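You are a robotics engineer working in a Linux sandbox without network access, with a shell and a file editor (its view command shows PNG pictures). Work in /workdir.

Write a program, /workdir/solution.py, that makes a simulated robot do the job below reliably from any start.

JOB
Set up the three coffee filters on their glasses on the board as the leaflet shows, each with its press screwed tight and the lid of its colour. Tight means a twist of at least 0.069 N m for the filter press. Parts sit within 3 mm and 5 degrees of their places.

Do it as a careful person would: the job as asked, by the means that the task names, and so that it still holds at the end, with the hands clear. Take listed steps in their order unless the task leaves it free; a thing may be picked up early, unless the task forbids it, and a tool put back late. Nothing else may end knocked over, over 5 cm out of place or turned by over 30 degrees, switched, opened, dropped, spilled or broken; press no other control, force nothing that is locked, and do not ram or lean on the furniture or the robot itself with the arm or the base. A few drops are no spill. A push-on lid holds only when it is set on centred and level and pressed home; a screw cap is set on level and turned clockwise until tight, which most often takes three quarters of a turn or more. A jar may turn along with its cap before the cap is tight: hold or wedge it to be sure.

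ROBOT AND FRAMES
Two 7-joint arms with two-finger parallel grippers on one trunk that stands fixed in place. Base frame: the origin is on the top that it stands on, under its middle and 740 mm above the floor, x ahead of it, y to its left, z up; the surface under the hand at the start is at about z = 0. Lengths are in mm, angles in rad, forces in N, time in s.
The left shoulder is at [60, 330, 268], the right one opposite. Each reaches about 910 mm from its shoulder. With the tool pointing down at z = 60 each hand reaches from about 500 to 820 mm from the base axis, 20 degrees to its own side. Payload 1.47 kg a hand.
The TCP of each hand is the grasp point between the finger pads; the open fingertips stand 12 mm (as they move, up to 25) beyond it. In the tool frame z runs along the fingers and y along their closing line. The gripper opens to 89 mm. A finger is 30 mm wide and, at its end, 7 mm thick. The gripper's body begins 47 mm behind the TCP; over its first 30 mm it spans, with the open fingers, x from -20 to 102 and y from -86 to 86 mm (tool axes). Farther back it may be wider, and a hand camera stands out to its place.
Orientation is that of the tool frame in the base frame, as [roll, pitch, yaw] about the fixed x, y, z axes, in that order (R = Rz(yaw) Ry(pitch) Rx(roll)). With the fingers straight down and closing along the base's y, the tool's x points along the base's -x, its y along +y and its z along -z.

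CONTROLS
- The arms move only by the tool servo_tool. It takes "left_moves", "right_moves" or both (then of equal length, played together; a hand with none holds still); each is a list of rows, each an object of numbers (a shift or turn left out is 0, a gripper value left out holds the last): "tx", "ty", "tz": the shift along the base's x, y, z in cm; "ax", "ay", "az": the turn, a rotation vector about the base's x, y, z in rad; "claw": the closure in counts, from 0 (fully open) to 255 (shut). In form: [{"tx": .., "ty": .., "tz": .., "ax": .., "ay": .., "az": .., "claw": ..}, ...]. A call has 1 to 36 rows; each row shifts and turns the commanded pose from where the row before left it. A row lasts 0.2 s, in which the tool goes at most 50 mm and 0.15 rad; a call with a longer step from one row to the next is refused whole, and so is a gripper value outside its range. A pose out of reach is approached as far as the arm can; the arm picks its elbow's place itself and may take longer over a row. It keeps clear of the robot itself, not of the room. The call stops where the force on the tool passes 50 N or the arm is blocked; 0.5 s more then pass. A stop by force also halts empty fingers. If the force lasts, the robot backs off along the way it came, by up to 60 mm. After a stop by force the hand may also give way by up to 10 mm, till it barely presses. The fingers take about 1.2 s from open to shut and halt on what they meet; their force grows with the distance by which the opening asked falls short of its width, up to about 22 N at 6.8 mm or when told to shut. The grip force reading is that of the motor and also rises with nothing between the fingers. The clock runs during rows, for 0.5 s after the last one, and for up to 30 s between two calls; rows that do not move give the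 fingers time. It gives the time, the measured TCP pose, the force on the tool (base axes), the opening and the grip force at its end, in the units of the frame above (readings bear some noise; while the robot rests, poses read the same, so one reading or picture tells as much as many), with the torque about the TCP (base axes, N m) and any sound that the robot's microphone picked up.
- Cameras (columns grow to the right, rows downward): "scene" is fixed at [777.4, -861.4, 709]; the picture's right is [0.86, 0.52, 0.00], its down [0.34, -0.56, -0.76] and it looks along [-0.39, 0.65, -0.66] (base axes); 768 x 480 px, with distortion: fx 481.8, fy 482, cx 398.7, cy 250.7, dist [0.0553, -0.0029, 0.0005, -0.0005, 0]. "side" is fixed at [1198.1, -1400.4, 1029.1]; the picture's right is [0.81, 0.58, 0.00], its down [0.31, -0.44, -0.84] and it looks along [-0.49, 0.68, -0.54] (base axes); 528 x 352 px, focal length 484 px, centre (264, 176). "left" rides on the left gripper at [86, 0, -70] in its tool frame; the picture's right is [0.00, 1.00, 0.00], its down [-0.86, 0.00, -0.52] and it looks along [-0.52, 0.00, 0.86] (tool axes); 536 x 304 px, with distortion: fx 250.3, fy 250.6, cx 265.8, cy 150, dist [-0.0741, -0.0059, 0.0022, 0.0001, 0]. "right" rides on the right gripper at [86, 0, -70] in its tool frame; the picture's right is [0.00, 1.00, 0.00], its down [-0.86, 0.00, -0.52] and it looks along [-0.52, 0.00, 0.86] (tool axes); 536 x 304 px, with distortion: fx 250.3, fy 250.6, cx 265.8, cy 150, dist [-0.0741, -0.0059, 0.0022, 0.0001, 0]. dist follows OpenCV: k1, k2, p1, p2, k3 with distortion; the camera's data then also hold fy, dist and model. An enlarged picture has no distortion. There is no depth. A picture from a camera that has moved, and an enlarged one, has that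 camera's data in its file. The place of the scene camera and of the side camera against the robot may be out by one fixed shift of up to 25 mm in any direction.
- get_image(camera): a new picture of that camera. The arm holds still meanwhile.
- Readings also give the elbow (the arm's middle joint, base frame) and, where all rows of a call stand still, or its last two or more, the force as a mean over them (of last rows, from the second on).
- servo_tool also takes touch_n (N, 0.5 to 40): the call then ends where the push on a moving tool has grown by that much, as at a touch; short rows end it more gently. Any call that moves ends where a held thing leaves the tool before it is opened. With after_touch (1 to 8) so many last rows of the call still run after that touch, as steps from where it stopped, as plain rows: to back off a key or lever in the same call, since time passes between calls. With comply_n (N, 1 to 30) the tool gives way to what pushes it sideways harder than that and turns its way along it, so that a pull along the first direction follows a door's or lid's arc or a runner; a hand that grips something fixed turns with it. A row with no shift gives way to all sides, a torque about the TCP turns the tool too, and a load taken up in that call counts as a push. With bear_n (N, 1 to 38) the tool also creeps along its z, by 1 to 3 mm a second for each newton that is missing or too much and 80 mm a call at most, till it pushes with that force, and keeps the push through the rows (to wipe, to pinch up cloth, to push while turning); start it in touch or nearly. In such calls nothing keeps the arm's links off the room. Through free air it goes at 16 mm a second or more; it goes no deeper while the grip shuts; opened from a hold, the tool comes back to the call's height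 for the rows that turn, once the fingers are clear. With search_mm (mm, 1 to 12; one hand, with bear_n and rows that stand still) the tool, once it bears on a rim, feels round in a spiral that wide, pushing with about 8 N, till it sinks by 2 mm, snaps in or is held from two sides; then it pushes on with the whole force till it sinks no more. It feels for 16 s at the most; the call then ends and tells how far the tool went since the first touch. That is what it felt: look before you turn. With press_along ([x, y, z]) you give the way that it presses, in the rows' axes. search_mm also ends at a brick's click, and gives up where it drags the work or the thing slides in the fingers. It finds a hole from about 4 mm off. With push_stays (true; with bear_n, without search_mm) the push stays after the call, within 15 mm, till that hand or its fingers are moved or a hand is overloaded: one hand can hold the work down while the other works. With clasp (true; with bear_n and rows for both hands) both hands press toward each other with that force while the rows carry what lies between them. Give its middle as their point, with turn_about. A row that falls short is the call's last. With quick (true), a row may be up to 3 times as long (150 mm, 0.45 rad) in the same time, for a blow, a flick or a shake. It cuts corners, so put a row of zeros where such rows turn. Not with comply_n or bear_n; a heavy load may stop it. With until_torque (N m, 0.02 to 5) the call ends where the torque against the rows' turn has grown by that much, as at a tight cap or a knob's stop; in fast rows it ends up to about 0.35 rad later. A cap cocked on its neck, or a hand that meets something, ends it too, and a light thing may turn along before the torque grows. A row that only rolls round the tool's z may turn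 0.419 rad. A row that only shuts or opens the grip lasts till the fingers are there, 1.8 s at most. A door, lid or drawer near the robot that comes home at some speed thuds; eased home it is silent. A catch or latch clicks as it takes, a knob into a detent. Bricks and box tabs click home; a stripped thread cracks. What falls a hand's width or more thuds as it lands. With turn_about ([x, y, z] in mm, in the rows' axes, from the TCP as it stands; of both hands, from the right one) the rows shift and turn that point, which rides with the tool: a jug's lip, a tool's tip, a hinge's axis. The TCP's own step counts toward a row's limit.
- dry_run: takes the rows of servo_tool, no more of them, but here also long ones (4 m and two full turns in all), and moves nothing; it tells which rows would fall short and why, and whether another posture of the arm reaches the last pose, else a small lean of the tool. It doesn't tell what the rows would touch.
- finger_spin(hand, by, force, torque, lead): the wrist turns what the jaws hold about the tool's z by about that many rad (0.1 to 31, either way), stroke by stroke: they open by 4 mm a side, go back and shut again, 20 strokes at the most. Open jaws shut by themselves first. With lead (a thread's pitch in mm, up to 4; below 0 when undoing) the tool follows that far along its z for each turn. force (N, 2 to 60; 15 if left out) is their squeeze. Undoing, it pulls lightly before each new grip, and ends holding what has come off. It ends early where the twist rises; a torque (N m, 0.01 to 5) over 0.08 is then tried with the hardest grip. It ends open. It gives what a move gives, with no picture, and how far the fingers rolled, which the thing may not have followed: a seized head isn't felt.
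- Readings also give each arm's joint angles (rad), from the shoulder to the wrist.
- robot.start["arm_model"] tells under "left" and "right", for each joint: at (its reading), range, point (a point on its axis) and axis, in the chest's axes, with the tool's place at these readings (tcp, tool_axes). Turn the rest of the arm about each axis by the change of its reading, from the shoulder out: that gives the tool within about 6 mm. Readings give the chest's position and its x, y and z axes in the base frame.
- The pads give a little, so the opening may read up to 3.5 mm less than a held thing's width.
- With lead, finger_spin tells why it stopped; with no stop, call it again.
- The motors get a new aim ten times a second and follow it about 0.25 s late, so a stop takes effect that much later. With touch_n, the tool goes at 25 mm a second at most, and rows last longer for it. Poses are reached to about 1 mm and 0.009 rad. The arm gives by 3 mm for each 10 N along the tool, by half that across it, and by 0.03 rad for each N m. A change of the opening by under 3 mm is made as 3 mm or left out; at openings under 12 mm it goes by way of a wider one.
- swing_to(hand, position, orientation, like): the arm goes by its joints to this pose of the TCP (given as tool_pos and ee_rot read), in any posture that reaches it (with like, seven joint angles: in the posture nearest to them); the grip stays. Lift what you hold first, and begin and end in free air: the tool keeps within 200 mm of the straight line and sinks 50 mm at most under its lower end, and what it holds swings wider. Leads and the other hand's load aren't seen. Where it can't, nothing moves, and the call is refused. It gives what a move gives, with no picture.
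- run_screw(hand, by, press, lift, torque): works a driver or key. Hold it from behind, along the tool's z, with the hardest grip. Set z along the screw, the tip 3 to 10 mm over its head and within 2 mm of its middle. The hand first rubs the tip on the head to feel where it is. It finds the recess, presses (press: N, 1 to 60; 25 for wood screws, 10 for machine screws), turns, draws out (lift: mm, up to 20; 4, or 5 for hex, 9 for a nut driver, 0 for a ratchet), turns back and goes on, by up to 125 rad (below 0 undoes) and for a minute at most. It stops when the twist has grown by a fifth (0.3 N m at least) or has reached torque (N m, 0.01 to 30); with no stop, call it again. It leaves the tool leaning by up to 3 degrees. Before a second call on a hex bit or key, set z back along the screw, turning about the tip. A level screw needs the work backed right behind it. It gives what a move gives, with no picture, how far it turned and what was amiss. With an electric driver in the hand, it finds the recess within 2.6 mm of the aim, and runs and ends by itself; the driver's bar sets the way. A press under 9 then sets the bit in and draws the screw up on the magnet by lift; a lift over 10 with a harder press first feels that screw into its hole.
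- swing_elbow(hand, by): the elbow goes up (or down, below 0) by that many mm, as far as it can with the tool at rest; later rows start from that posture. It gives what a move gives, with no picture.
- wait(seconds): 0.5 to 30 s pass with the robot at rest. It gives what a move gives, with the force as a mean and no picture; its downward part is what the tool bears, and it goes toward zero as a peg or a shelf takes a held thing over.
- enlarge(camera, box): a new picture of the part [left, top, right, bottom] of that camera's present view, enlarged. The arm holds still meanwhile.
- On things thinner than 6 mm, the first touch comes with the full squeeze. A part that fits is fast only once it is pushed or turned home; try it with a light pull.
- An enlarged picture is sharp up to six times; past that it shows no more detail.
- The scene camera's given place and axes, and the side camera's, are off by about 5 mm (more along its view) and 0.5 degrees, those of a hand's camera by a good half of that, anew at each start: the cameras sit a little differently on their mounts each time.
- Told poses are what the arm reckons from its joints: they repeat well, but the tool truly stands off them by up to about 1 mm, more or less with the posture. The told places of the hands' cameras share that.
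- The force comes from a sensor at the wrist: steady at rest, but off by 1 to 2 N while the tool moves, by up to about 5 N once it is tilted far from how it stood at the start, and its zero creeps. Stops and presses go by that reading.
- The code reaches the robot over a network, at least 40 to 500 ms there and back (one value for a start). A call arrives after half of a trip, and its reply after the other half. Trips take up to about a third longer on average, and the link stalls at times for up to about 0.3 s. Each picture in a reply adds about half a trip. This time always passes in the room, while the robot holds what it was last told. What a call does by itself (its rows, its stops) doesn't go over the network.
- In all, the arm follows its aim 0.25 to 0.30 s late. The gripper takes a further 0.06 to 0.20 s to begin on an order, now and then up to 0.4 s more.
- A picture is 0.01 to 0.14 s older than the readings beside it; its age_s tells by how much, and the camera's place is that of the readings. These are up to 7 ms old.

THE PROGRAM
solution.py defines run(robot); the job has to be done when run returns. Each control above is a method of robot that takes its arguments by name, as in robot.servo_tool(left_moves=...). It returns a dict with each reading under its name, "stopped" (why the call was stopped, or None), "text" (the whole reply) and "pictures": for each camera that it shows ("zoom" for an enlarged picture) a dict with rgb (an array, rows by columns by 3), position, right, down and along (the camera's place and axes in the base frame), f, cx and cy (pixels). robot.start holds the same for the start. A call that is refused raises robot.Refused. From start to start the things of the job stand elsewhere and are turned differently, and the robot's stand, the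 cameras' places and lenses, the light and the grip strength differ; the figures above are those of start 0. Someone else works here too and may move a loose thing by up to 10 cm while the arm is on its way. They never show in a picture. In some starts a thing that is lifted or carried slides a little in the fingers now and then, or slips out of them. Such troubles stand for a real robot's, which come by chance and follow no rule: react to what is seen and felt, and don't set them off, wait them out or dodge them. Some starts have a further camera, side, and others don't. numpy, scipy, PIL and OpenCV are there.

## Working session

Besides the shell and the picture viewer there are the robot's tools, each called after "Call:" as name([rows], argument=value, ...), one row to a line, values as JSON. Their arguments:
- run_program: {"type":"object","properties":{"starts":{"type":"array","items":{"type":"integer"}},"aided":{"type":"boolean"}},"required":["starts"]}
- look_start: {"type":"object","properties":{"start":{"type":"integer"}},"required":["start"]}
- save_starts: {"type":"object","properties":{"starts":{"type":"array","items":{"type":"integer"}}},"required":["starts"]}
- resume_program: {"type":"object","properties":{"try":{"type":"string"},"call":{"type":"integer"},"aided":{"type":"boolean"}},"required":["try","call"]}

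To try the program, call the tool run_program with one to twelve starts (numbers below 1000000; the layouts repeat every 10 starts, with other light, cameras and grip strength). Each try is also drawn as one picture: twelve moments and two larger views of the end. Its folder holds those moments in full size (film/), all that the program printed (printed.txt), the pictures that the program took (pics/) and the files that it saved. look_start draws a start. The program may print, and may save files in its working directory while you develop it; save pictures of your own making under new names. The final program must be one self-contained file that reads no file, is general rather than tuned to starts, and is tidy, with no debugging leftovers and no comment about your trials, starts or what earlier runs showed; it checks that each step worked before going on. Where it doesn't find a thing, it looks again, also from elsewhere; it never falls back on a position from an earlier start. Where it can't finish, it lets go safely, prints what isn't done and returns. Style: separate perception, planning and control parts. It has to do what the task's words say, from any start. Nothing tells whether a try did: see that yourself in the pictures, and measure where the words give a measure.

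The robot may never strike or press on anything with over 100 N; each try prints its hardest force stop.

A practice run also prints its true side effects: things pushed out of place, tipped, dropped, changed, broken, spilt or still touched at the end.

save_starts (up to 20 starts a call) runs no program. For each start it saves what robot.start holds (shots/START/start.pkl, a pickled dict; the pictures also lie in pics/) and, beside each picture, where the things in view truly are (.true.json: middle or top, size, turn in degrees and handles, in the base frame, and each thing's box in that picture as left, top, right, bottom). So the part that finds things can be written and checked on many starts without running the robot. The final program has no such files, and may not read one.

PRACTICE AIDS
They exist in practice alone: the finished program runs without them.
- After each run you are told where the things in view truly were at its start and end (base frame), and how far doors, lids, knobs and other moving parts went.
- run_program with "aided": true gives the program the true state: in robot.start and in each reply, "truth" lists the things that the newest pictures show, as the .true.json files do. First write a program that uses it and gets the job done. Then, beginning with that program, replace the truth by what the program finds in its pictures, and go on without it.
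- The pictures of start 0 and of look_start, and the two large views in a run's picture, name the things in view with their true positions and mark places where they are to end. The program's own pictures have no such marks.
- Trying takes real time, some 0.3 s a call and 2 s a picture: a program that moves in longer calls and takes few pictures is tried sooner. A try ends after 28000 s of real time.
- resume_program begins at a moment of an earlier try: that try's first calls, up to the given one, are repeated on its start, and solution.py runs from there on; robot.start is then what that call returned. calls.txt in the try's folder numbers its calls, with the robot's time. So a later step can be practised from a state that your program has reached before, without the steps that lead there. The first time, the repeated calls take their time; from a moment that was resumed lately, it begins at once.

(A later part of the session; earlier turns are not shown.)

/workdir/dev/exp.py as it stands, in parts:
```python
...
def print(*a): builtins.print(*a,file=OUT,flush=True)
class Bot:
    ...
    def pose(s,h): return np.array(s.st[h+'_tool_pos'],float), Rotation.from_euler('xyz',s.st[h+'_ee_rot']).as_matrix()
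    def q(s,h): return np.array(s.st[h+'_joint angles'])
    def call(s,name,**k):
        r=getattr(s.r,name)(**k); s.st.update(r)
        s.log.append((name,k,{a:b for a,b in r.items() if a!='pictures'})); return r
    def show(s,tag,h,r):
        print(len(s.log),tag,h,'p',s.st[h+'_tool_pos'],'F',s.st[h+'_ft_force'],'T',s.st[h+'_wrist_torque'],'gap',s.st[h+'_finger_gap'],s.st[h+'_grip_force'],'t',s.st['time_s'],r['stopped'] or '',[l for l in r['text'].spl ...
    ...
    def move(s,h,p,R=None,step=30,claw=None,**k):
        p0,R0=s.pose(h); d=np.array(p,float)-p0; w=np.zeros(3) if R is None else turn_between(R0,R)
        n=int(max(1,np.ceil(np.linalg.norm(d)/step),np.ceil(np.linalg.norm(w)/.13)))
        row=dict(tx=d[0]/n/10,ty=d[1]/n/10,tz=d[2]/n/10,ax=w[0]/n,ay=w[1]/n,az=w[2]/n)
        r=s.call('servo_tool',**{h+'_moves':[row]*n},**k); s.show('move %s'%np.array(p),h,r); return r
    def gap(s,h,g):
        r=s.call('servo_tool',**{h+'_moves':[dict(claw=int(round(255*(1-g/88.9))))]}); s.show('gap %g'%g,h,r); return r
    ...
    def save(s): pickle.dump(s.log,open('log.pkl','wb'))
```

```bash
cd /workdir; cat > dev/e5.py <<'E'
def run(robot):
    b=Bot(robot); A=np.array; h='right'
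    ring=A([453.6,25.4,0.])
    def state():
        b.call('get_image',camera=h); print('      ',[(t['name'][-5:],t['centre'],t['yaw'],t['foot_top_z'][0]) for t in b.st['truth'] if np.linalg.norm((A(t['centre'])-ring)[:2])<10][1:],'tool yaw %.0f'%np.degrees(b.st['right_ee_rot'][2]),b.q(h)[6])
    try:
        r=b.call('servo_tool',right_moves=[dict(az=-.2)]*10,bear_n=12,until_torque=0.12); b.show('turn',h,r); state()
        r=b.call('wait',seconds=.5); b.show('wait',h,r)
        r=b.call('servo_tool',right_moves=[dict()]*2); b.show('still',h,r)
        r=b.call('servo_tool',right_moves=[dict(tz=.3)]); b.show('up3',h,r)
        for k in range(6):
            b.gap(h,32); z=b.pose(h)[0][2]
            r=b.call('servo_tool',right_moves=[dict(tz=.5)]); b.show('up5',h,r)
            r=b.call('servo_tool',right_moves=[dict(az=.4)]*10); b.show('back',h,r); state()
            b.move(h,np.r_[ring[:2],174.5]); b.gap(h,0)
            r=b.call('servo_tool',right_moves=[dict()]*3,bear_n=12,push_stays=True); b.show('bear',h,r)
            r=b.call('servo_tool',right_moves=[dict(az=-.16)]*25,bear_n=12,until_torque=0.12); b.show('turn',h,r); state()
            if r['stopped']: break
    finally:
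        b.save()
E
cat src/10_head.py src/40_kin.py dev/am3.py dev/exp.py dev/e5.py > solution.py
```

```text
(no output)
```

Call:
resume_program(try="009_start3", call=50, aided=true)

```text
start 3: the program ran to its end; ended at 169 s after 59 calls; force stops 0; side effects: drip press is still touched; picture: runs/011_start3/film.png
truly, at the start (base frame, mm): serving board middle [454.0, 25.0, 14.0], turned 174.0 degrees; small glass middle [606.0, -102.0, 38.0], turned 174.0 degrees; red filter cup middle [219.0, -132.0, 27.0], turned -170.0 degrees; red filter lid middle [763.0, 179.0, 21.0], turned 153.0 degrees; small glass middle [712.0, -56.0, 38.0], turned -165.0 degrees; gold filter cup middle [97.0, -76.0, 27.0], turned -175.0 degrees; gold filter lid middle [703.0, 47.0, 21.0], turned 157.0 degrees; small glass middle [857.0, -19.0, 38.0], turned -166.0 degrees; blue filter cup middle [346.0, -146.0, 27.0], turned -180.0 degrees; blue filter lid middle [833.0, 76.0, 21.0], turned -170.0 degrees; filter press middle [237.0, -26.0, 23.0], turned 168.0 degrees; filter press middle [245.0, 68.0, 23.0], turned -163.0 degrees; filter press middle [25.0, 133.0, 23.0], turned 173.0 degrees; leaflet middle [500.0, -335.0, 133.0], turned -180.0 degrees
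truly, at the end (base frame, mm): serving board middle [454.0, 25.0, 14.0], turned 174.0 degrees; small glass middle [454.0, 27.0, 58.0], turned -169.0 degrees; red filter cup middle [219.0, -132.0, 27.0], turned -170.0 degrees; red filter lid middle [763.0, 179.0, 21.0], turned 153.0 degrees; small glass middle [712.0, -56.0, 38.0], turned -165.0 degrees; gold filter cup middle [97.0, -76.0, 27.0], turned -175.0 degrees; gold filter lid middle [703.0, 47.0, 21.0], turned 157.0 degrees; small glass middle [857.0, -19.0, 38.0], turned -166.0 degrees; blue filter cup middle [455.0, 28.0, 116.0], turned 136.0 degrees; blue filter lid middle [833.0, 76.0, 21.0], turned -170.0 degrees; filter press middle [455.0, 28.0, 134.0], turned 112.0 degrees; filter press middle [245.0, 68.0, 23.0], turned -163.0 degrees; filter press middle [25.0, 133.0, 23.0], turned 173.0 degrees; leaflet middle [500.0, -335.0, 133.0], turned -180.0 degrees
```

```bash
cd /workdir; d=$(ls -d runs/* | tail -1); cat $d/out.txt | cut -c1-420 | sed 's/; the commanded pose.*//'
```

```text
1 turn right p [455.7, 27.5, 175.1] F [-1.8, -0.9, 12.6] T [-0.01, -0.02, 0.01] gap 18.9 28.1 t 67.8  []
       [('glass', [454.0, 27.0, 58.0], -164.0, 20.0), ('r cup', [455.0, 27.0, 116.0], -172.0, 89.0), ('press', [455.0, 27.0, 136.0], 40.0, 113.0)] tool yaw -69 1.901
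3 wait right p [455.7, 27.4, 175.1] F [-1.8, -1.2, 12.3] T [0.03, -0.05, 0.01] gap 18.9 27.1 t 69.3  []
4 still right p [455.7, 27.4, 175.1] F [-1.8, -0.8, 12.2] T [-0.03, -0.06, 0.01] gap 18.9 28.5 t 70.4  []
5 up3 right p [455.5, 27.1, 175.1] F [-0.8, -0.1, 6.9] T [0.03, -0.16, 0.0] gap 18.9 28.0 t 71.3  []
6 gap 32 right p [455.3, 27.2, 175.1] F [-0.6, 0.0, 0.0] T [0.01, -0.08, 0.0] gap 31.4 0.1 t 73.0  []
7 up5 right p [454.0, 25.5, 175.1] F [-0.2, 0.3, 0.2] T [-0.04, -0.03, 0.0] gap 31.4 0.1 t 74.0  []
8 back right p [453.5, 26.0, 174.7] F [-0.7, 0.0, 0.5] T [-0.01, -0.11, 0.0] gap 31.4 0.1 t 76.7  []
       [('glass', [454.0, 27.0, 58.0], -164.0, 20.0), ('r cup', [455.0, 27.0, 116.0], -172.0, 89.0), ('press', [455.0, 27.0, 136.0], 39.0, 113.0)] tool yaw 161 -2.004
10 move [453.6  25.4 174.5] right p [453.8, 25.6, 174.7] F [-0.4, 0.0, 0.4] T [0.01, -0.06, 0.0] gap 31.4 0.2 t 77.8  []
11 gap 0 right p [453.8, 25.7, 174.8] F [-0.5, 0.2, 0.2] T [0.01, -0.08, 0.0] gap 18.9 27.9 t 79.1  []
12 bear right p [455.3, 27.0, 174.1] F [-2.6, -0.9, 11.9] T [-0.1, -0.05, 0.0] gap 18.9 27.4 t 80.4  []
13 turn right p [456.1, 26.6, 172.9] F [-1.8, -1.5, 12.1] T [-0.07, -0.08, 0.01] gap 18.9 28.1 t 86.1  []
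       [('glass', [454.0, 27.0, 58.0], -164.0, 20.0), ('r cup', [455.0, 27.0, 116.0], -171.0, 89.0), ('press', [455.0, 27.0, 136.0], 173.0, 113.0)] tool yaw -68 1.906
15 gap 32 right p [456.1, 26.4, 172.9] F [-0.6, 0.0, 0.3] T [0.01, -0.08, -0.01] gap 31.4 0.0 t 88.0  []
16 up5 right p [454.2, 25.4, 169.6] F [-0.8, -0.5, 0.3] T [0.07, -0.13, 0.0] gap 31.4 0.2 t 88.9  []
17 back right p [454.0, 24.8, 170.1] F [-0.6, 0.0, 0.4] T [0.0, -0.08, 0.0] gap 31.4 0.0 t 91.6  []
       [('glass', [454.0, 27.0, 58.0], -164.0, 20.0), ('r cup', [455.0, 27.0, 116.0], -171.0, 89.0), ('press', [455.0, 27.0, 136.0], 173.0, 113.0)] tool yaw 161 -1.986
19 move [453.6  25.4 174.5] right p [453.2, 26.0, 174.4] F [-0.8, -0.2, 0.1] T [0.03, -0.11, -0.01] gap 31.4 0.2 t 92.7  []
20 gap 0 right p [453.3, 26.1, 174.3] F [-0.6, 0.0, 0.5] T [0.05, -0.06, -0.01] gap 18.9 28.1 t 94.2  []
21 bear right p [454.8, 27.4, 173.9] F [-2.5, -1.3, 12.0] T [-0.05, 0.0, 0.0] gap 18.9 27.6 t 95.5  []
22 turn right p [455.8, 27.1, 173.2] F [-0.6, -2.3, 11.2] T [-0.01, -0.08, 0.0] gap 18.9 27.8 t 101.1  []
       [('glass', [454.0, 27.0, 58.0], -165.0, 20.0), ('r cup', [455.0, 28.0, 116.0], -171.0, 89.0), ('press', [455.0, 29.0, 135.0], -56.0, 112.0)] tool yaw -69 1.922
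24 gap 32 right p [455.6, 27.2, 173.2] F [-0.4, -0.2, 0.1] T [0.04, -0.06, -0.01] gap 31.4 0.0 t 103.1  []
25 up5 right p [453.4, 26.1, 169.4] F [-0.7, 0.2, 0.2] T [-0.03, -0.11, 0.0] gap 31.4 0.0 t 103.9  []
26 back right p [453.0, 26.3, 169.1] F [-0.6, -0.1, 0.2] T [0.01, -0.09, -0.01] gap 31.4 0.2 t 106.6  []
       [('glass', [454.0, 27.0, 58.0], -165.0, 20.0), ('r cup', [455.0, 28.0, 116.0], -172.0, 89.0), ('press', [455.0, 28.0, 135.0], -56.0, 112.0)] tool yaw 161 -1.969
28 move [453.6  25.4 174.5] right p [454.3, 25.0, 174.9] F [-0.7, 0.1, 0.0] T [-0.02, -0.1, 0.0] gap 31.4 0.0 t 107.7  []
29 gap 0 right p [454.4, 25.2, 174.8] F [-0.5, 0.2, 0.5] T [0.02, -0.09, 0.0] gap 18.9 28.0 t 109.2  []
30 bear right p [455.3, 26.5, 174.3] F [-2.3, -1.6, 12.1] T [-0.02, -0.01, 0.01] gap 18.9 28.3 t 110.5  []
31 turn right p [455.4, 27.2, 173.2] F [-2.0, -1.0, 11.5] T [-0.03, 0.02, 0.0] gap 18.9 28.5 t 116.2  []
       [('glass', [455.0, 27.0, 58.0], -164.0, 20.0), ('r cup', [455.0, 27.0, 116.0], -172.0, 89.0), ('press', [455.0, 27.0, 135.0], 74.0, 112.0)] tool yaw -69 1.937
33 gap 32 right p [455.8, 27.1, 173.3] F [-0.6, 0.0, 0.3] T [0.0, -0.09, -0.01] gap 32.6 0.1 t 118.2  []
34 up5 right p [454.4, 24.8, 169.6] F [-0.6, 0.1, 0.1] T [-0.01, -0.09, 0.0] gap 32.6 0.1 t 119.1  []
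35 back right p [454.0, 24.9, 170.4] F [-0.6, 0.2, 0.0] T [-0.02, -0.09, 0.0] gap 32.6 0.1 t 122.1  []
       [('glass', [455.0, 27.0, 58.0], -164.0, 20.0), ('r cup', [455.0, 27.0, 116.0], -172.0, 89.0), ('press', [455.0, 27.0, 135.0], 74.0, 112.0)] tool yaw 160 -1.958
37 move [453.6  25.4 174.5] right p [453.6, 25.6, 174.2] F [-0.4, -0.4, 0.4] T [0.06, -0.06, -0.01] gap 32.6 0.0 t 123.4  []
38 gap 0 right p [453.7, 25.6, 174.0] F [-0.5, 0.0, 0.4] T [0.05, -0.09, -0.01] gap 18.9 27.5 t 124.8  []
39 bear right p [454.9, 27.0, 173.6] F [-2.8, -1.3, 12.5] T [-0.05, -0.03, 0.0] gap 18.9 27.8 t 126.1  []
40 turn right p [455.7, 26.4, 172.8] F [-0.7, -1.8, 11.1] T [-0.07, -0.13, 0.01] gap 18.9 28.1 t 131.8  []
       [('glass', [455.0, 27.0, 58.0], -165.0, 20.0), ('r cup', [455.0, 28.0, 116.0], -172.0, 89.0), ('press', [455.0, 28.0, 134.0], -153.0, 111.0)] tool yaw -69 1.948
42 gap 32 right p [455.4, 26.4, 172.8] F [-0.6, -0.4, 0.4] T [0.06, -0.1, 0.0] gap 31.4 0.0 t 133.8  []
43 up5 right p [453.4, 25.5, 168.9] F [-0.7, -0.3, -0.1] T [0.05, -0.09, -0.01] gap 31.4 0.1 t 134.7  []
44 back right p [453.9, 25.2, 169.0] F [-1.0, -0.1, 0.5] T [0.02, -0.14, -0.01] gap 31.4 0.1 t 137.3  []
       [('glass', [455.0, 27.0, 58.0], -165.0, 20.0), ('r cup', [455.0, 28.0, 116.0], -172.0, 89.0), ('press', [455.0, 28.0, 134.0], -153.0, 111.0)] tool yaw 161 -1.955
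46 move [453.6  25.4 174.5] right p [453.2, 25.5, 174.9] F [-0.6, 0.0, 0.2] T [0.01, -0.08, -0.01] gap 31.4 0.2 t 138.5  []
47 gap 0 right p [453.3, 25.6, 175.1] F [-0.5, 0.2, 0.4] T [0.01, -0.09, -0.01] gap 18.9 28.2 t 139.9  []
48 bear right p [454.5, 26.7, 174.9] F [-2.9, -1.3, 12.2] T [-0.07, -0.05, 0.0] gap 18.9 27.8 t 141.2  []
49 turn right p [455.0, 26.6, 174.1] F [-0.6, -1.3, 11.4] T [-0.02, -0.03, 0.04] gap 18.9 27.7 t 150.1  []
       [('glass', [454.0, 27.0, 58.0], -167.0, 20.0), ('r cup', [454.0, 28.0, 116.0], 3.0, 89.0), ('press', [454.0, 28.0, 134.0], -22.0, 111.0)] tool yaw -69 1.944
51 gap 32 right p [454.8, 26.5, 174.2] F [-0.9, 0.0, 0.7] T [0.01, -0.13, -0.01] gap 31.4 0.1 t 152.0  []
52 up5 right p [453.2, 25.9, 171.0] F [-0.7, -0.4, 0.6] T [0.06, -0.1, 0.0] gap 31.4 0.1 t 152.9  []
53 back right p [453.1, 25.7, 170.9] F [-1.1, 0.1, 0.0] T [0.0, -0.16, 0.0] gap 31.4 0.1 t 155.6  []
       [('glass', [454.0, 27.0, 58.0], -167.0, 20.0), ('r cup', [454.0, 28.0, 116.0], 3.0, 89.0), ('press', [454.0, 28.0, 134.0], -22.0, 111.0)] tool yaw 161 -1.951
55 move [453.6  25.4 174.5] right p [453.7, 25.6, 174.7] F [-0.7, -0.3, 0.1] T [0.06, -0.1, 0.0] gap 31.4 0.1 t 156.7  []
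56 gap 0 right p [453.8, 25.6, 174.6] F [-0.4, -0.2, 0.1] T [0.08, -0.09, 0.0] gap 18.9 27.5 t 158.2  []
57 bear right p [454.9, 26.5, 174.2] F [-2.1, -1.3, 12.1] T [0.01, -0.04, 0.01] gap 18.9 28.1 t 159.5  []
58 turn right p [455.4, 27.1, 173.1] F [-0.9, -0.4, 11.2] T [0.04, -0.07, 0.06] gap 18.9 28.2 t 168.6  []
       [('glass', [454.0, 27.0, 58.0], -169.0, 20.0), ('r cup', [455.0, 28.0, 116.0], 136.0, 89.0), ('press', [455.0, 28.0, 134.0], 112.0, 111.0)] tool yaw -69 1.951
```

```bash
cd /workdir; cat > dev/e5.py <<'E'
def run(robot):
    b=Bot(robot); A=np.array; h='right'
    ring=A([453.6,25.4,0.])
    def state():
        b.call('get_image',camera=h); T=[t for t in b.st['truth'] if np.linalg.norm((A(t['centre'])-ring)[:2])<10]; print('      ',[(t['centre'][:2],t['yaw']) for t in T][1:],'rel',(T[3]['yaw']-T[2]['yaw']+180)%360-180,'tool yaw %.1f'%np.degrees(b.st['right_ee_rot'][2]))
    try:
        for F in (12,20,26,32):
            r=b.call('servo_tool',right_moves=[dict()]*4,bear_n=F); b.show('bear',h,r)
            for i in range(3):
                r=b.call('servo_tool',right_moves=[dict(az=-.04)]*6+[dict()]*3,bear_n=F); b.show('turn',h,r)
            state()
        r=b.call('servo_tool',right_moves=[dict()]*4,bear_n=38); b.show('bear',h,r)
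        for i in range(12):
            r=b.call('servo_tool',right_moves=[dict(az=.02)]*2+[dict()]*3,bear_n=38); b.show('undo',h,r)
            if i%3==2: state()
    finally:
        b.save()
E
cat src/10_head.py src/40_kin.py dev/am3.py dev/exp.py dev/e5.py > solution.py; sed -n '105,110p' runs/011_start3/calls.txt
```

```text
105 156.7 s servo_tool
106 158.2 s servo_tool
107 159.5 s servo_tool
108 168.6 s servo_tool
109 168.7 s get_image
```

Call:
resume_program(try="011_start3", call=107, aided=true)

```text
start 3: the program ran to its end; ended at 219 s after 37 calls; force stops 0; side effects: drip press is still touched; drip cup blue is still touched; picture: runs/012_start3/film.png
truly, at the start (base frame, mm): serving board middle [454.0, 25.0, 14.0], turned 174.0 degrees; small glass middle [606.0, -102.0, 38.0], turned 174.0 degrees; red filter cup middle [219.0, -132.0, 27.0], turned -170.0 degrees; red filter lid middle [763.0, 179.0, 21.0], turned 153.0 degrees; small glass middle [712.0, -56.0, 38.0], turned -165.0 degrees; gold filter cup middle [97.0, -76.0, 27.0], turned -175.0 degrees; gold filter lid middle [703.0, 47.0, 21.0], turned 157.0 degrees; small glass middle [857.0, -19.0, 38.0], turned -166.0 degrees; blue filter cup middle [346.0, -146.0, 27.0], turned -180.0 degrees; blue filter lid middle [833.0, 76.0, 21.0], turned -170.0 degrees; filter press middle [237.0, -26.0, 23.0], turned 168.0 degrees; filter press middle [245.0, 68.0, 23.0], turned -163.0 degrees; filter press middle [25.0, 133.0, 23.0], turned 173.0 degrees; leaflet middle [500.0, -335.0, 133.0], turned -180.0 degrees
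truly, at the end (base frame, mm): serving board middle [454.0, 25.0, 14.0], turned 174.0 degrees; small glass middle [457.0, 26.0, 58.0], turned -165.0 degrees; red filter cup middle [219.0, -132.0, 27.0], turned -170.0 degrees; red filter lid middle [763.0, 179.0, 21.0], turned 153.0 degrees; small glass middle [712.0, -56.0, 38.0], turned -165.0 degrees; gold filter cup middle [97.0, -76.0, 27.0], turned -175.0 degrees; gold filter lid middle [703.0, 47.0, 21.0], turned 157.0 degrees; small glass middle [857.0, -19.0, 38.0], turned -166.0 degrees; blue filter cup middle [459.0, 29.0, 117.0], turned -107.0 degrees; blue filter lid middle [833.0, 76.0, 21.0], turned -170.0 degrees; filter press middle [460.0, 29.0, 135.0], turned -137.0 degrees; filter press middle [245.0, 68.0, 23.0], turned -163.0 degrees; filter press middle [25.0, 133.0, 23.0], turned 173.0 degrees; leaflet middle [500.0, -335.0, 133.0], turned -180.0 degrees
```

```bash
cd /workdir; d=$(ls -d runs/* | tail -1); cat $d/out.txt | cut -c1-420 | sed 's/; the commanded pose.*//'
```

```text
1 bear right p [455.2, 26.6, 174.0] F [-1.9, -1.0, 12.2] T [-0.03, -0.05, 0.0] gap 18.9 27.6 t 161.0  []
2 turn right p [455.7, 27.6, 174.1] F [-1.7, -0.6, 11.9] T [0.02, -0.12, 0.02] gap 18.9 28.1 t 163.4  []
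3 turn right p [455.3, 27.3, 173.9] F [-0.7, 0.2, 11.2] T [0.05, -0.06, 0.01] gap 18.9 27.5 t 165.9  []
4 turn right p [455.4, 27.5, 173.7] F [-0.8, -0.1, 12.5] T [0.03, 0.01, 0.01] gap 18.9 27.5 t 168.4  []
       [([455.0, 27.0], -169.0), ([455.0, 28.0], -38.0), ([455.0, 28.0], -62.0)] rel -24.0 tool yaw 119.2
6 bear right p [456.2, 27.9, 170.9] F [-2.9, -1.4, 17.0] T [-0.04, -0.02, 0.01] gap 18.9 27.8 t 170.1  []
7 turn right p [456.4, 28.4, 166.7] F [-3.8, -2.2, 21.0] T [-0.03, 0.04, 0.03] gap 18.9 28.5 t 172.6  []
8 turn right p [456.4, 28.3, 165.6] F [-3.3, -2.1, 20.7] T [-0.03, 0.02, 0.04] gap 18.9 28.1 t 175.0  []
9 turn right p [456.4, 28.6, 165.5] F [-3.1, -1.5, 20.3] T [0.02, -0.01, 0.05] gap 18.9 27.8 t 177.5  []
       [([454.0, 27.0], -172.0), ([455.0, 28.0], -58.0), ([456.0, 28.0], -88.0)] rel -30.0 tool yaw 78.0
11 bear right p [457.6, 29.9, 165.4] F [-4.0, -2.4, 26.1] T [-0.03, 0.04, 0.05] gap 18.9 28.0 t 179.2  []
12 turn right p [457.0, 29.4, 163.4] F [-3.8, -2.0, 25.7] T [0.0, 0.04, 0.05] gap 18.9 27.7 t 181.7  []
13 turn right p [457.4, 29.6, 163.0] F [-3.6, -2.8, 25.8] T [0.08, -0.01, 0.06] gap 18.9 27.8 t 184.2  []
14 turn right p [457.5, 29.5, 162.5] F [-2.9, -2.4, 26.8] T [-0.04, -0.1, 0.06] gap 18.9 27.7 t 186.7  []
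       [([455.0, 27.0], -176.0), ([456.0, 29.0], -93.0), ([457.0, 30.0], -124.0)] rel -31.0 tool yaw 36.7
16 bear right p [458.8, 30.5, 162.2] F [-3.7, -2.6, 31.8] T [-0.01, -0.12, 0.03] gap 18.9 28.1 t 188.4  []
17 turn right p [459.2, 30.1, 161.8] F [-3.2, -2.4, 31.8] T [-0.14, -0.19, 0.07] gap 18.9 28.2 t 190.9  []
18 turn right p [459.0, 29.3, 161.6] F [-3.7, -3.8, 32.3] T [-0.29, -0.2, 0.07] gap 18.9 27.9 t 193.4  []
19 turn right p [459.6, 28.7, 161.6] F [-3.0, -5.2, 32.3] T [-0.57, -0.21, 0.07] gap 18.9 28.2 t 195.8  []
       [([455.0, 27.0], 178.0), ([458.0, 29.0], -134.0), ([459.0, 29.0], -164.0)] rel -30.0 tool yaw -4.6
21 bear right p [460.0, 29.1, 161.6] F [-5.1, -6.7, 39.0] T [-0.73, -0.09, 0.06] gap 18.9 28.3 t 197.6  []
22 undo right p [459.8, 28.9, 161.6] F [-4.3, -5.2, 38.4] T [-0.6, -0.16, -0.05] gap 18.9 27.2 t 199.3  []
23 undo right p [459.9, 29.0, 161.5] F [-4.6, -6.4, 38.6] T [-0.59, -0.2, -0.03] gap 18.9 27.9 t 200.9  []
24 undo right p [460.5, 28.6, 161.7] F [-4.5, -6.2, 38.3] T [-0.58, -0.13, -0.06] gap 18.9 27.8 t 202.6  []
       [([456.0, 27.0], -176.0), ([459.0, 28.0], -127.0), ([460.0, 29.0], -158.0)] rel -31.0 tool yaw 1.9
26 undo right p [460.5, 28.4, 161.7] F [-4.4, -5.8, 36.9] T [-0.54, -0.21, -0.1] gap 18.9 28.0 t 204.5  []
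27 undo right p [460.6, 28.7, 161.7] F [-5.5, -7.0, 39.0] T [-0.62, -0.06, -0.11] gap 18.9 28.0 t 206.2  []
28 undo right p [460.1, 28.7, 161.7] F [-4.0, -6.6, 38.6] T [-0.55, -0.08, -0.11] gap 18.9 28.1 t 207.9  []
       [([456.0, 26.0], -172.0), ([459.0, 28.0], -121.0), ([459.0, 29.0], -151.0)] rel -30.0 tool yaw 8.7
30 undo right p [460.6, 28.7, 161.7] F [-4.1, -6.4, 37.3] T [-0.48, -0.23, -0.1] gap 18.9 27.6 t 209.9  []
31 undo right p [460.3, 28.6, 161.7] F [-4.1, -6.6, 38.6] T [-0.5, -0.07, -0.1] gap 18.9 27.5 t 211.6  []
32 undo right p [460.8, 28.4, 161.7] F [-4.1, -5.8, 36.8] T [-0.48, -0.13, -0.09] gap 18.9 27.9 t 213.4  []
       [([457.0, 26.0], -168.0), ([459.0, 28.0], -113.0), ([460.0, 29.0], -144.0)] rel -31.0 tool yaw 15.8
34 undo right p [460.3, 28.6, 161.6] F [-4.3, -6.5, 38.8] T [-0.48, -0.05, -0.1] gap 18.9 27.7 t 215.3  []
35 undo right p [460.4, 28.8, 161.6] F [-3.4, -6.2, 37.0] T [-0.43, -0.06, -0.09] gap 18.9 28.4 t 217.0  []
36 undo right p [460.4, 28.9, 161.6] F [-4.1, -5.7, 37.0] T [-0.34, -0.14, -0.08] gap 18.9 28.1 t 218.7  []
       [([457.0, 26.0], -165.0), ([459.0, 28.0], -107.0), ([460.0, 29.0], -137.0)] rel -30.0 tool yaw 22.4
```

```bash
cd /workdir && ls && ls src dev runs && cat src/10_head.py src/40_kin.py
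```

```text
dev
pics
runs
shots
solution.py
src
start0
tmp
dev:
am3.py
base.py
cam0.py
e1.py
e2.py
e3.py
e4.py
e5.py
exp.py
kin0.py

runs:
002_start3
003_start3
004_start3
005_start3
006_start3
007_start3
008_start3
009_start3
010_start3
011_start3
012_start3

src:
10_head.py
40_kin.py
"""Sets up three coffee filters on their glasses on the serving board.

The file has four parts: the shapes of the things, perception (pictures to places),
planning (places to postures and routes) and control (postures to robot calls).
The job at the end ties them together. Lengths are in mm, angles in rad.
"""
import heapq
from dataclasses import dataclass, field, replace

import cv2
import numpy as np
from scipy import ndimage
from scipy.optimize import least_squares
from scipy.spatial.transform import Rotation

HANDS = ("left", "right")
UP = np.array([0.0, 0.0, 1.0])


def turn(rotvec):
    return Rotation.from_rotvec(rotvec).as_matrix()


def turn_between(start, end):
    """The rotation vector, in base axes, that takes one orientation to another."""
    return Rotation.from_matrix(end @ np.swapaxes(start, -1, -2)).as_rotvec()


def unit(v):
    v = np.asarray(v, float)
    return v / np.linalg.norm(v, axis=-1, keepdims=True)


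def heading(yaw):
    return np.stack([np.cos(yaw), np.sin(yaw), np.zeros_like(yaw, dtype=float)], -1)


def wrap(angle):
    return (angle + np.pi) % (2 * np.pi) - np.pi


def tool_axes(yaw, tilt):
    """Fingers down, camera toward yaw; tilt leans the fingertips toward the camera's side."""
    yaw, tilt = np.broadcast_arrays(np.asarray(yaw, float), np.asarray(tilt, float))
    ahead, c, s = heading(yaw), np.cos(tilt)[..., None], np.sin(tilt)[..., None]
    return np.stack([c * ahead + s * UP, np.cross(ahead, UP), s * ahead - c * UP], -1)


# ======================================================================================
# Planning: kinematics, obstacles, routes
# ======================================================================================

FULL_GAP = 88.9
CAMERA_IN_TOOL = np.array([86.0, 0.0, -70.0])


def fingertip_reach(gap):
    """How far the fingertips stand beyond the TCP at this opening."""
    return np.sqrt(55.0 ** 2 - (gap / 2 - 9.0) ** 2) - 29.9


def hand_spheres(gap):
    """Spheres (x, y, z, radius) that cover the hand, in the tool frame."""
    tip, half = fingertip_reach(gap), gap / 2
    spheres = [(0, 0, -175, 46), (86, 0, -70, 22), (66, 0, -98, 15), (46, 0, -124, 15), (-42, 0, -104, 26)]
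    for side in (-1, 1):
        for x in (-11, 0, 11):
            spheres += [(x, side * (half + 3.5), tip - 5, 5), (x, side * (half + 4), tip - 15, 6),
                        (x, side * (half + 6), tip - 27, 7)]
        spheres += [(0, side * (half + 12), tip - 42, 15), (0, side * (half + 26), tip - 60, 16),
                    (0, side * (half / 2 + 31), tip / 2 - 76, 16), (0, side * 18, -68, 22),
                    (0, side * 26, -100, 40), (0, side * 16, -132, 42)]
    return np.array(spheres, float)


class Arm:
    """Batched kinematics of one arm, from the model that the robot gives."""

    def __init__(self, model, chest):
        self.lower, self.upper = np.array(model["range"], float).T
        self.points = np.array(model["point"], float) + chest
        self.axes = unit(model["axis"])
        self.tcp = np.array(model["tcp"], float) + chest
        self.tool = Rotation.from_matrix(np.array(model["tool_axes"], float).T).as_matrix()
        self.points, self.axes, self.tcp, self.tool = (
            x[0] for x in self._chain(-np.array([model["at"]], float)))
        self.shoulder = self.points[0]
        self.sense = np.sign(self.axes[0, 2])

    def _chain(self, q):
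        rot, shift = np.broadcast_to(np.eye(3), (len(q), 3, 3)), np.zeros((len(q), 3))
        points, axes = [], []
        for point, axis, angle in zip(self.points, self.axes, q.T):
            points.append(rot @ point + shift)
            axes.append(rot @ axis)
            cross = np.cross(np.eye(3), axis)
            rot = rot @ (np.eye(3) + np.sin(angle)[:, None, None] * cross
                         + (1 - np.cos(angle))[:, None, None] * (cross @ cross))
            shift = points[-1] - rot @ point
        return np.stack(points, 1), np.stack(axes, 1), rot @ self.tcp + shift, rot @ self.tool

    def pose(self, q):
        _, _, position, axes = self._chain(np.atleast_2d(q))
        return (position, axes) if np.ndim(q) == 2 else (position[0], axes[0])

    def jacobian(self, q):
        """Tool speed by joint speed, in metres and rad, with the tool's pose."""
        points, axes, position, tool = self._chain(q)
        columns = np.concatenate([np.cross(axes, position[:, None] - points) / 1000, axes], 2)
        return columns.transpose(0, 2, 1), position, tool

    def follow(self, q, position, axes, steps=4, weights=np.ones(7)):
        """The least joint motion to these poses, as the servo makes it, and whether it gets there."""
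        for _ in range(steps):
            jac, at, tool = self.jacobian(q)
            miss = np.concatenate([(position - at) / 1000, turn_between(tool, axes)], 1)
            weighted = (jac * weights).transpose(0, 2, 1)
            damping = (1e-6 + 0.02 * np.sum(miss ** 2, 1))[:, None, None] * np.eye(6)
            step = (weighted @ np.linalg.solve(jac @ weighted + damping, miss[..., None]))[..., 0]
            q = q + step / np.maximum(1, np.abs(step).max(1, keepdims=True) / 0.4)
        at, tool = self.pose(q)
        there = (np.linalg.norm(position - at, axis=1) < 1) & (np.linalg.norm(turn_between(tool, axes), axis=1) < 0.01)
        return q, there

    def solve(self, position, axes, swivel=0.0):
        """Elbow-up postures for these poses; swivel is the upper arm's twist."""
        position, axes = np.atleast_2d(position), np.reshape(axes, (-1, 3, 3))
        flange = position - 247 * axes[:, :, 2] - self.shoulder
        bearing = np.arctan2(flange[:, 1], flange[:, 0])
        ahead = heading(bearing)
        lean = np.arctan2(np.sum(axes[:, :, 2] * ahead, 1), -axes[:, 2, 2])
        out = np.hypot(flange[:, 0], flange[:, 1]) - 76 * np.cos(lean)
        up = flange[:, 2] - 76 * np.sin(lean)
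        upper, fore = 297.7, 351.2
        span = np.clip(np.hypot(out, up), 140, 645)
        bend = np.arccos((span ** 2 - upper ** 2 - fore ** 2) / (2 * upper * fore))
        q = np.zeros((len(position), 7))
        q[:, 2] = swivel
        q[:, 0] = self.sense * bearing - 0.8 * q[:, 2]
        q[:, 1] = np.arctan2(out, up) - np.arctan2(fore * np.sin(bend), upper + fore * np.cos(bend)) - 0.177
        q[:, 3] = bend + 0.4
        q[:, 5] = np.pi - lean - q[:, 1] - q[:, 3]
        side = np.cross(ahead, UP)
        q[:, 6] = self.sense * np.arctan2(np.sum(axes[:, :, 1] * ahead, 1), np.sum(axes[:, :, 1] * side, 1)) * -1
        q, _ = self.follow(q, position, axes, 8, np.array([1, 1, 0.01, 1, 1, 1, 1]))
        q, there = self.follow(q, position, axes, 6)
        q[:, 6] = wrap(q[:, 6])
        return q, there & self.within_limits(q)

    def within_limits(self, q):
        inside = np.all((q > self.lower + 0.1) & (q < self.upper - 0.1), -1)
        return inside & (q[..., 3] > 0.62)

    def agility(self, q):
        """The smallest singular value of the Jacobian: near zero the servo cannot follow."""
        return np.linalg.svd(self.jacobian(q)[0], compute_uv=False)[:, -1]

    def spheres(self, q, tool_spheres):
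        """Centres and radii of the links' spheres, and those of the hand's."""
        points, _, position, axes = self._chain(q)
        shoulder, upper, elbow, wrist, flange = (points[:, i] for i in (1, 2, 3, 5, 6))
        links = [(shoulder + (upper - shoulder) * 0.3, 85), (shoulder + (upper - shoulder) * 0.65, 65),
                 (elbow, 85), (elbow + (wrist - elbow) * 0.25, 90), (elbow + (wrist - elbow) * 0.5, 70),
                 (elbow + (wrist - elbow) * 0.75, 70), (wrist, 75), (flange - 85 * axes[:, :, 2], 58),
                 (flange - 35 * axes[:, :, 2], 50)]
        hand = position[:, None] + tool_spheres[:, :3] @ axes.transpose(0, 2, 1)
        return ((np.stack([c for c, _ in links], 1), np.array([r for _, r in links], float)),
                (hand, tool_spheres[:, 3]))


def _outside(*excess):
    """Signed distance to a body, given how far a point is beyond each of its pairs of faces."""
    return np.sqrt(sum(np.maximum(e, 0) ** 2 for e in excess)) + np.minimum(np.maximum.reduce(excess), 0)


def upright_cylinder(centre, radius, top):
    return lambda p: _outside(np.hypot(p[..., 0] - centre[0], p[..., 1] - centre[1]) - radius, p[..., 2] - top)


def box(centre, yaw, half):
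    axes = turn(UP * yaw)
    return lambda p: _outside(*np.moveaxis(np.abs((p - centre) @ axes) - half, -1, 0))


def capsule(start, end, radius):
    start, along = np.array(start, float), np.array(end, float) - start

    def distance(p):
        share = np.clip((p - start) @ along / (along @ along + 1e-9), 0, 1)
        return np.linalg.norm(p - start - share[..., None] * along, axis=-1) - radius
    return distance


def half_space(point, normal):
    return lambda p: (p - point) @ normal


def intersection(*bodies):
    return lambda p: np.maximum.reduce([body(p) for body in bodies])


MAST = [upright_cylinder((0, 0), 51, 44), upright_cylinder((0, 0), 40, 90),
        box(np.array([-26.0, 0, 91]), 0.0, np.array([96, 28, 13])),
        capsule((-3, 0, 100), (-165, 0, 710), 22), capsule((-165, 0, 750), (-130, 0, 860), 70)]


class Space:
    """What one arm, with what its hand holds, has to keep clear of."""

    def __init__(self, arm, bodies, gap=FULL_GAP, load=None):
        self.arm, self.bodies = arm, bodies
        self.tool = hand_spheres(gap) if load is None else np.vstack([hand_spheres(gap), load])
        self.own_base = upright_cylinder(arm.shoulder, 64, 335)

    def clearance(self, q):
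        """The least distance of the hand to anything; the links count as 10 mm thicker."""
        (links, link_radii), (hand, hand_radii) = self.arm.spheres(q, self.tool)
        centres, radii = np.concatenate([links, hand], 1), np.concatenate([link_radii + 10, hand_radii])
        nearest = np.minimum.reduce([(body(centres) - radii).min(1) for body in self.bodies])
        own = (self.own_base(centres[:, 6:]) - radii[6:]).min(1)
        folded = np.linalg.norm(centres[:, 6:, None] - links[:, None, :2], axis=-1) - radii[6:, None] - 55
        return np.minimum.reduce([nearest, own, folded.min((1, 2))])

    def slide(self, q, shift, spacing=15.0):
        """Moves the tool in a straight line as the servo would: end postures and least clearance."""
        position, axes = self.arm.pose(q)
        count = int(np.ceil(np.linalg.norm(shift, axis=-1).max() / spacing))
        least = self.clearance(q)
        for share in np.arange(1, count + 1) / max(count, 1):
            q, there = self.arm.follow(q, position + share * shift, axes, 2)
            least = np.where(there & self.arm.within_limits(q), np.minimum(least, self.clearance(q)), -99.0)
        return q, least

    def route(self, start, goal, margin=25.0):
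        """Postures that lead from start to goal on straight joint paths, or None."""
        ends = np.array([start, goal])
        end_room = np.minimum(self.clearance(ends) - 2, margin)
        end_places = self.arm.pose(ends)[0]

        def passable(a, b):
            path = np.linspace(a, b, int(np.abs(b - a).max() / 0.03) + 3)
            places = self.arm.pose(path)[0]
            away = np.linalg.norm(places[:, None] - end_places, axis=-1)
            needed = np.minimum((end_room + 0.15 * away).min(1), margin)
            chord = capsule(places[0], places[-1], 0)(places).max()
            sag = min(places[0, 2], places[-1, 2]) - places[:, 2].min()
            return chord < 170 and sag < 35 and np.all(self.clearance(path) >= needed)

        if passable(start, goal):
            return [goal]
        nodes = np.vstack([ends, self._stepping_stones(start, goal, margin)])
        cost = np.linalg.norm((nodes[:, None] - nodes) * [1.5, 1.5, 1, 1, 0.6, 0.6, 0.4], axis=-1) + 0.4
        queue, done = [(0.0, 0.0, [0])], set()
        for _ in range(1500):
            if not queue:
                break
            _, spent, path = heapq.heappop(queue)
            if path[-1] in done or (len(path) > 1 and not passable(nodes[path[-2]], nodes[path[-1]])):
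                continue
            if path[-1] == 1:
                return list(nodes[path[1:]])
            done.add(path[-1])
            for i in set(range(len(nodes))) - done:
                so_far = spent + cost[path[-1], i]
                heapq.heappush(queue, (so_far + (cost[i, 1] if i != 1 else 0), so_far, path + [i]))
        return None

    def _stepping_stones(self, start, goal, margin):
        """Free postures over and beside the way from start to goal."""
        between = np.linspace(start, goal, 5)
        position, axes = self.arm.pose(between)
        outward = unit((position - self.arm.shoulder) * [1, 1, 0])
        stones = [between[1:-1]]
        for lift in (0, 50, 110, 190, 290):
            for out in (0, -90, 90):
                q, there = self.arm.follow(between, position + lift * UP + out * outward, axes, 12)
                if lift or out:
                    stones.append(q[there & self.arm.within_limits(q)])
        stones = np.vstack(stones)
        return stones[self.clearance(stones) > margin]
```

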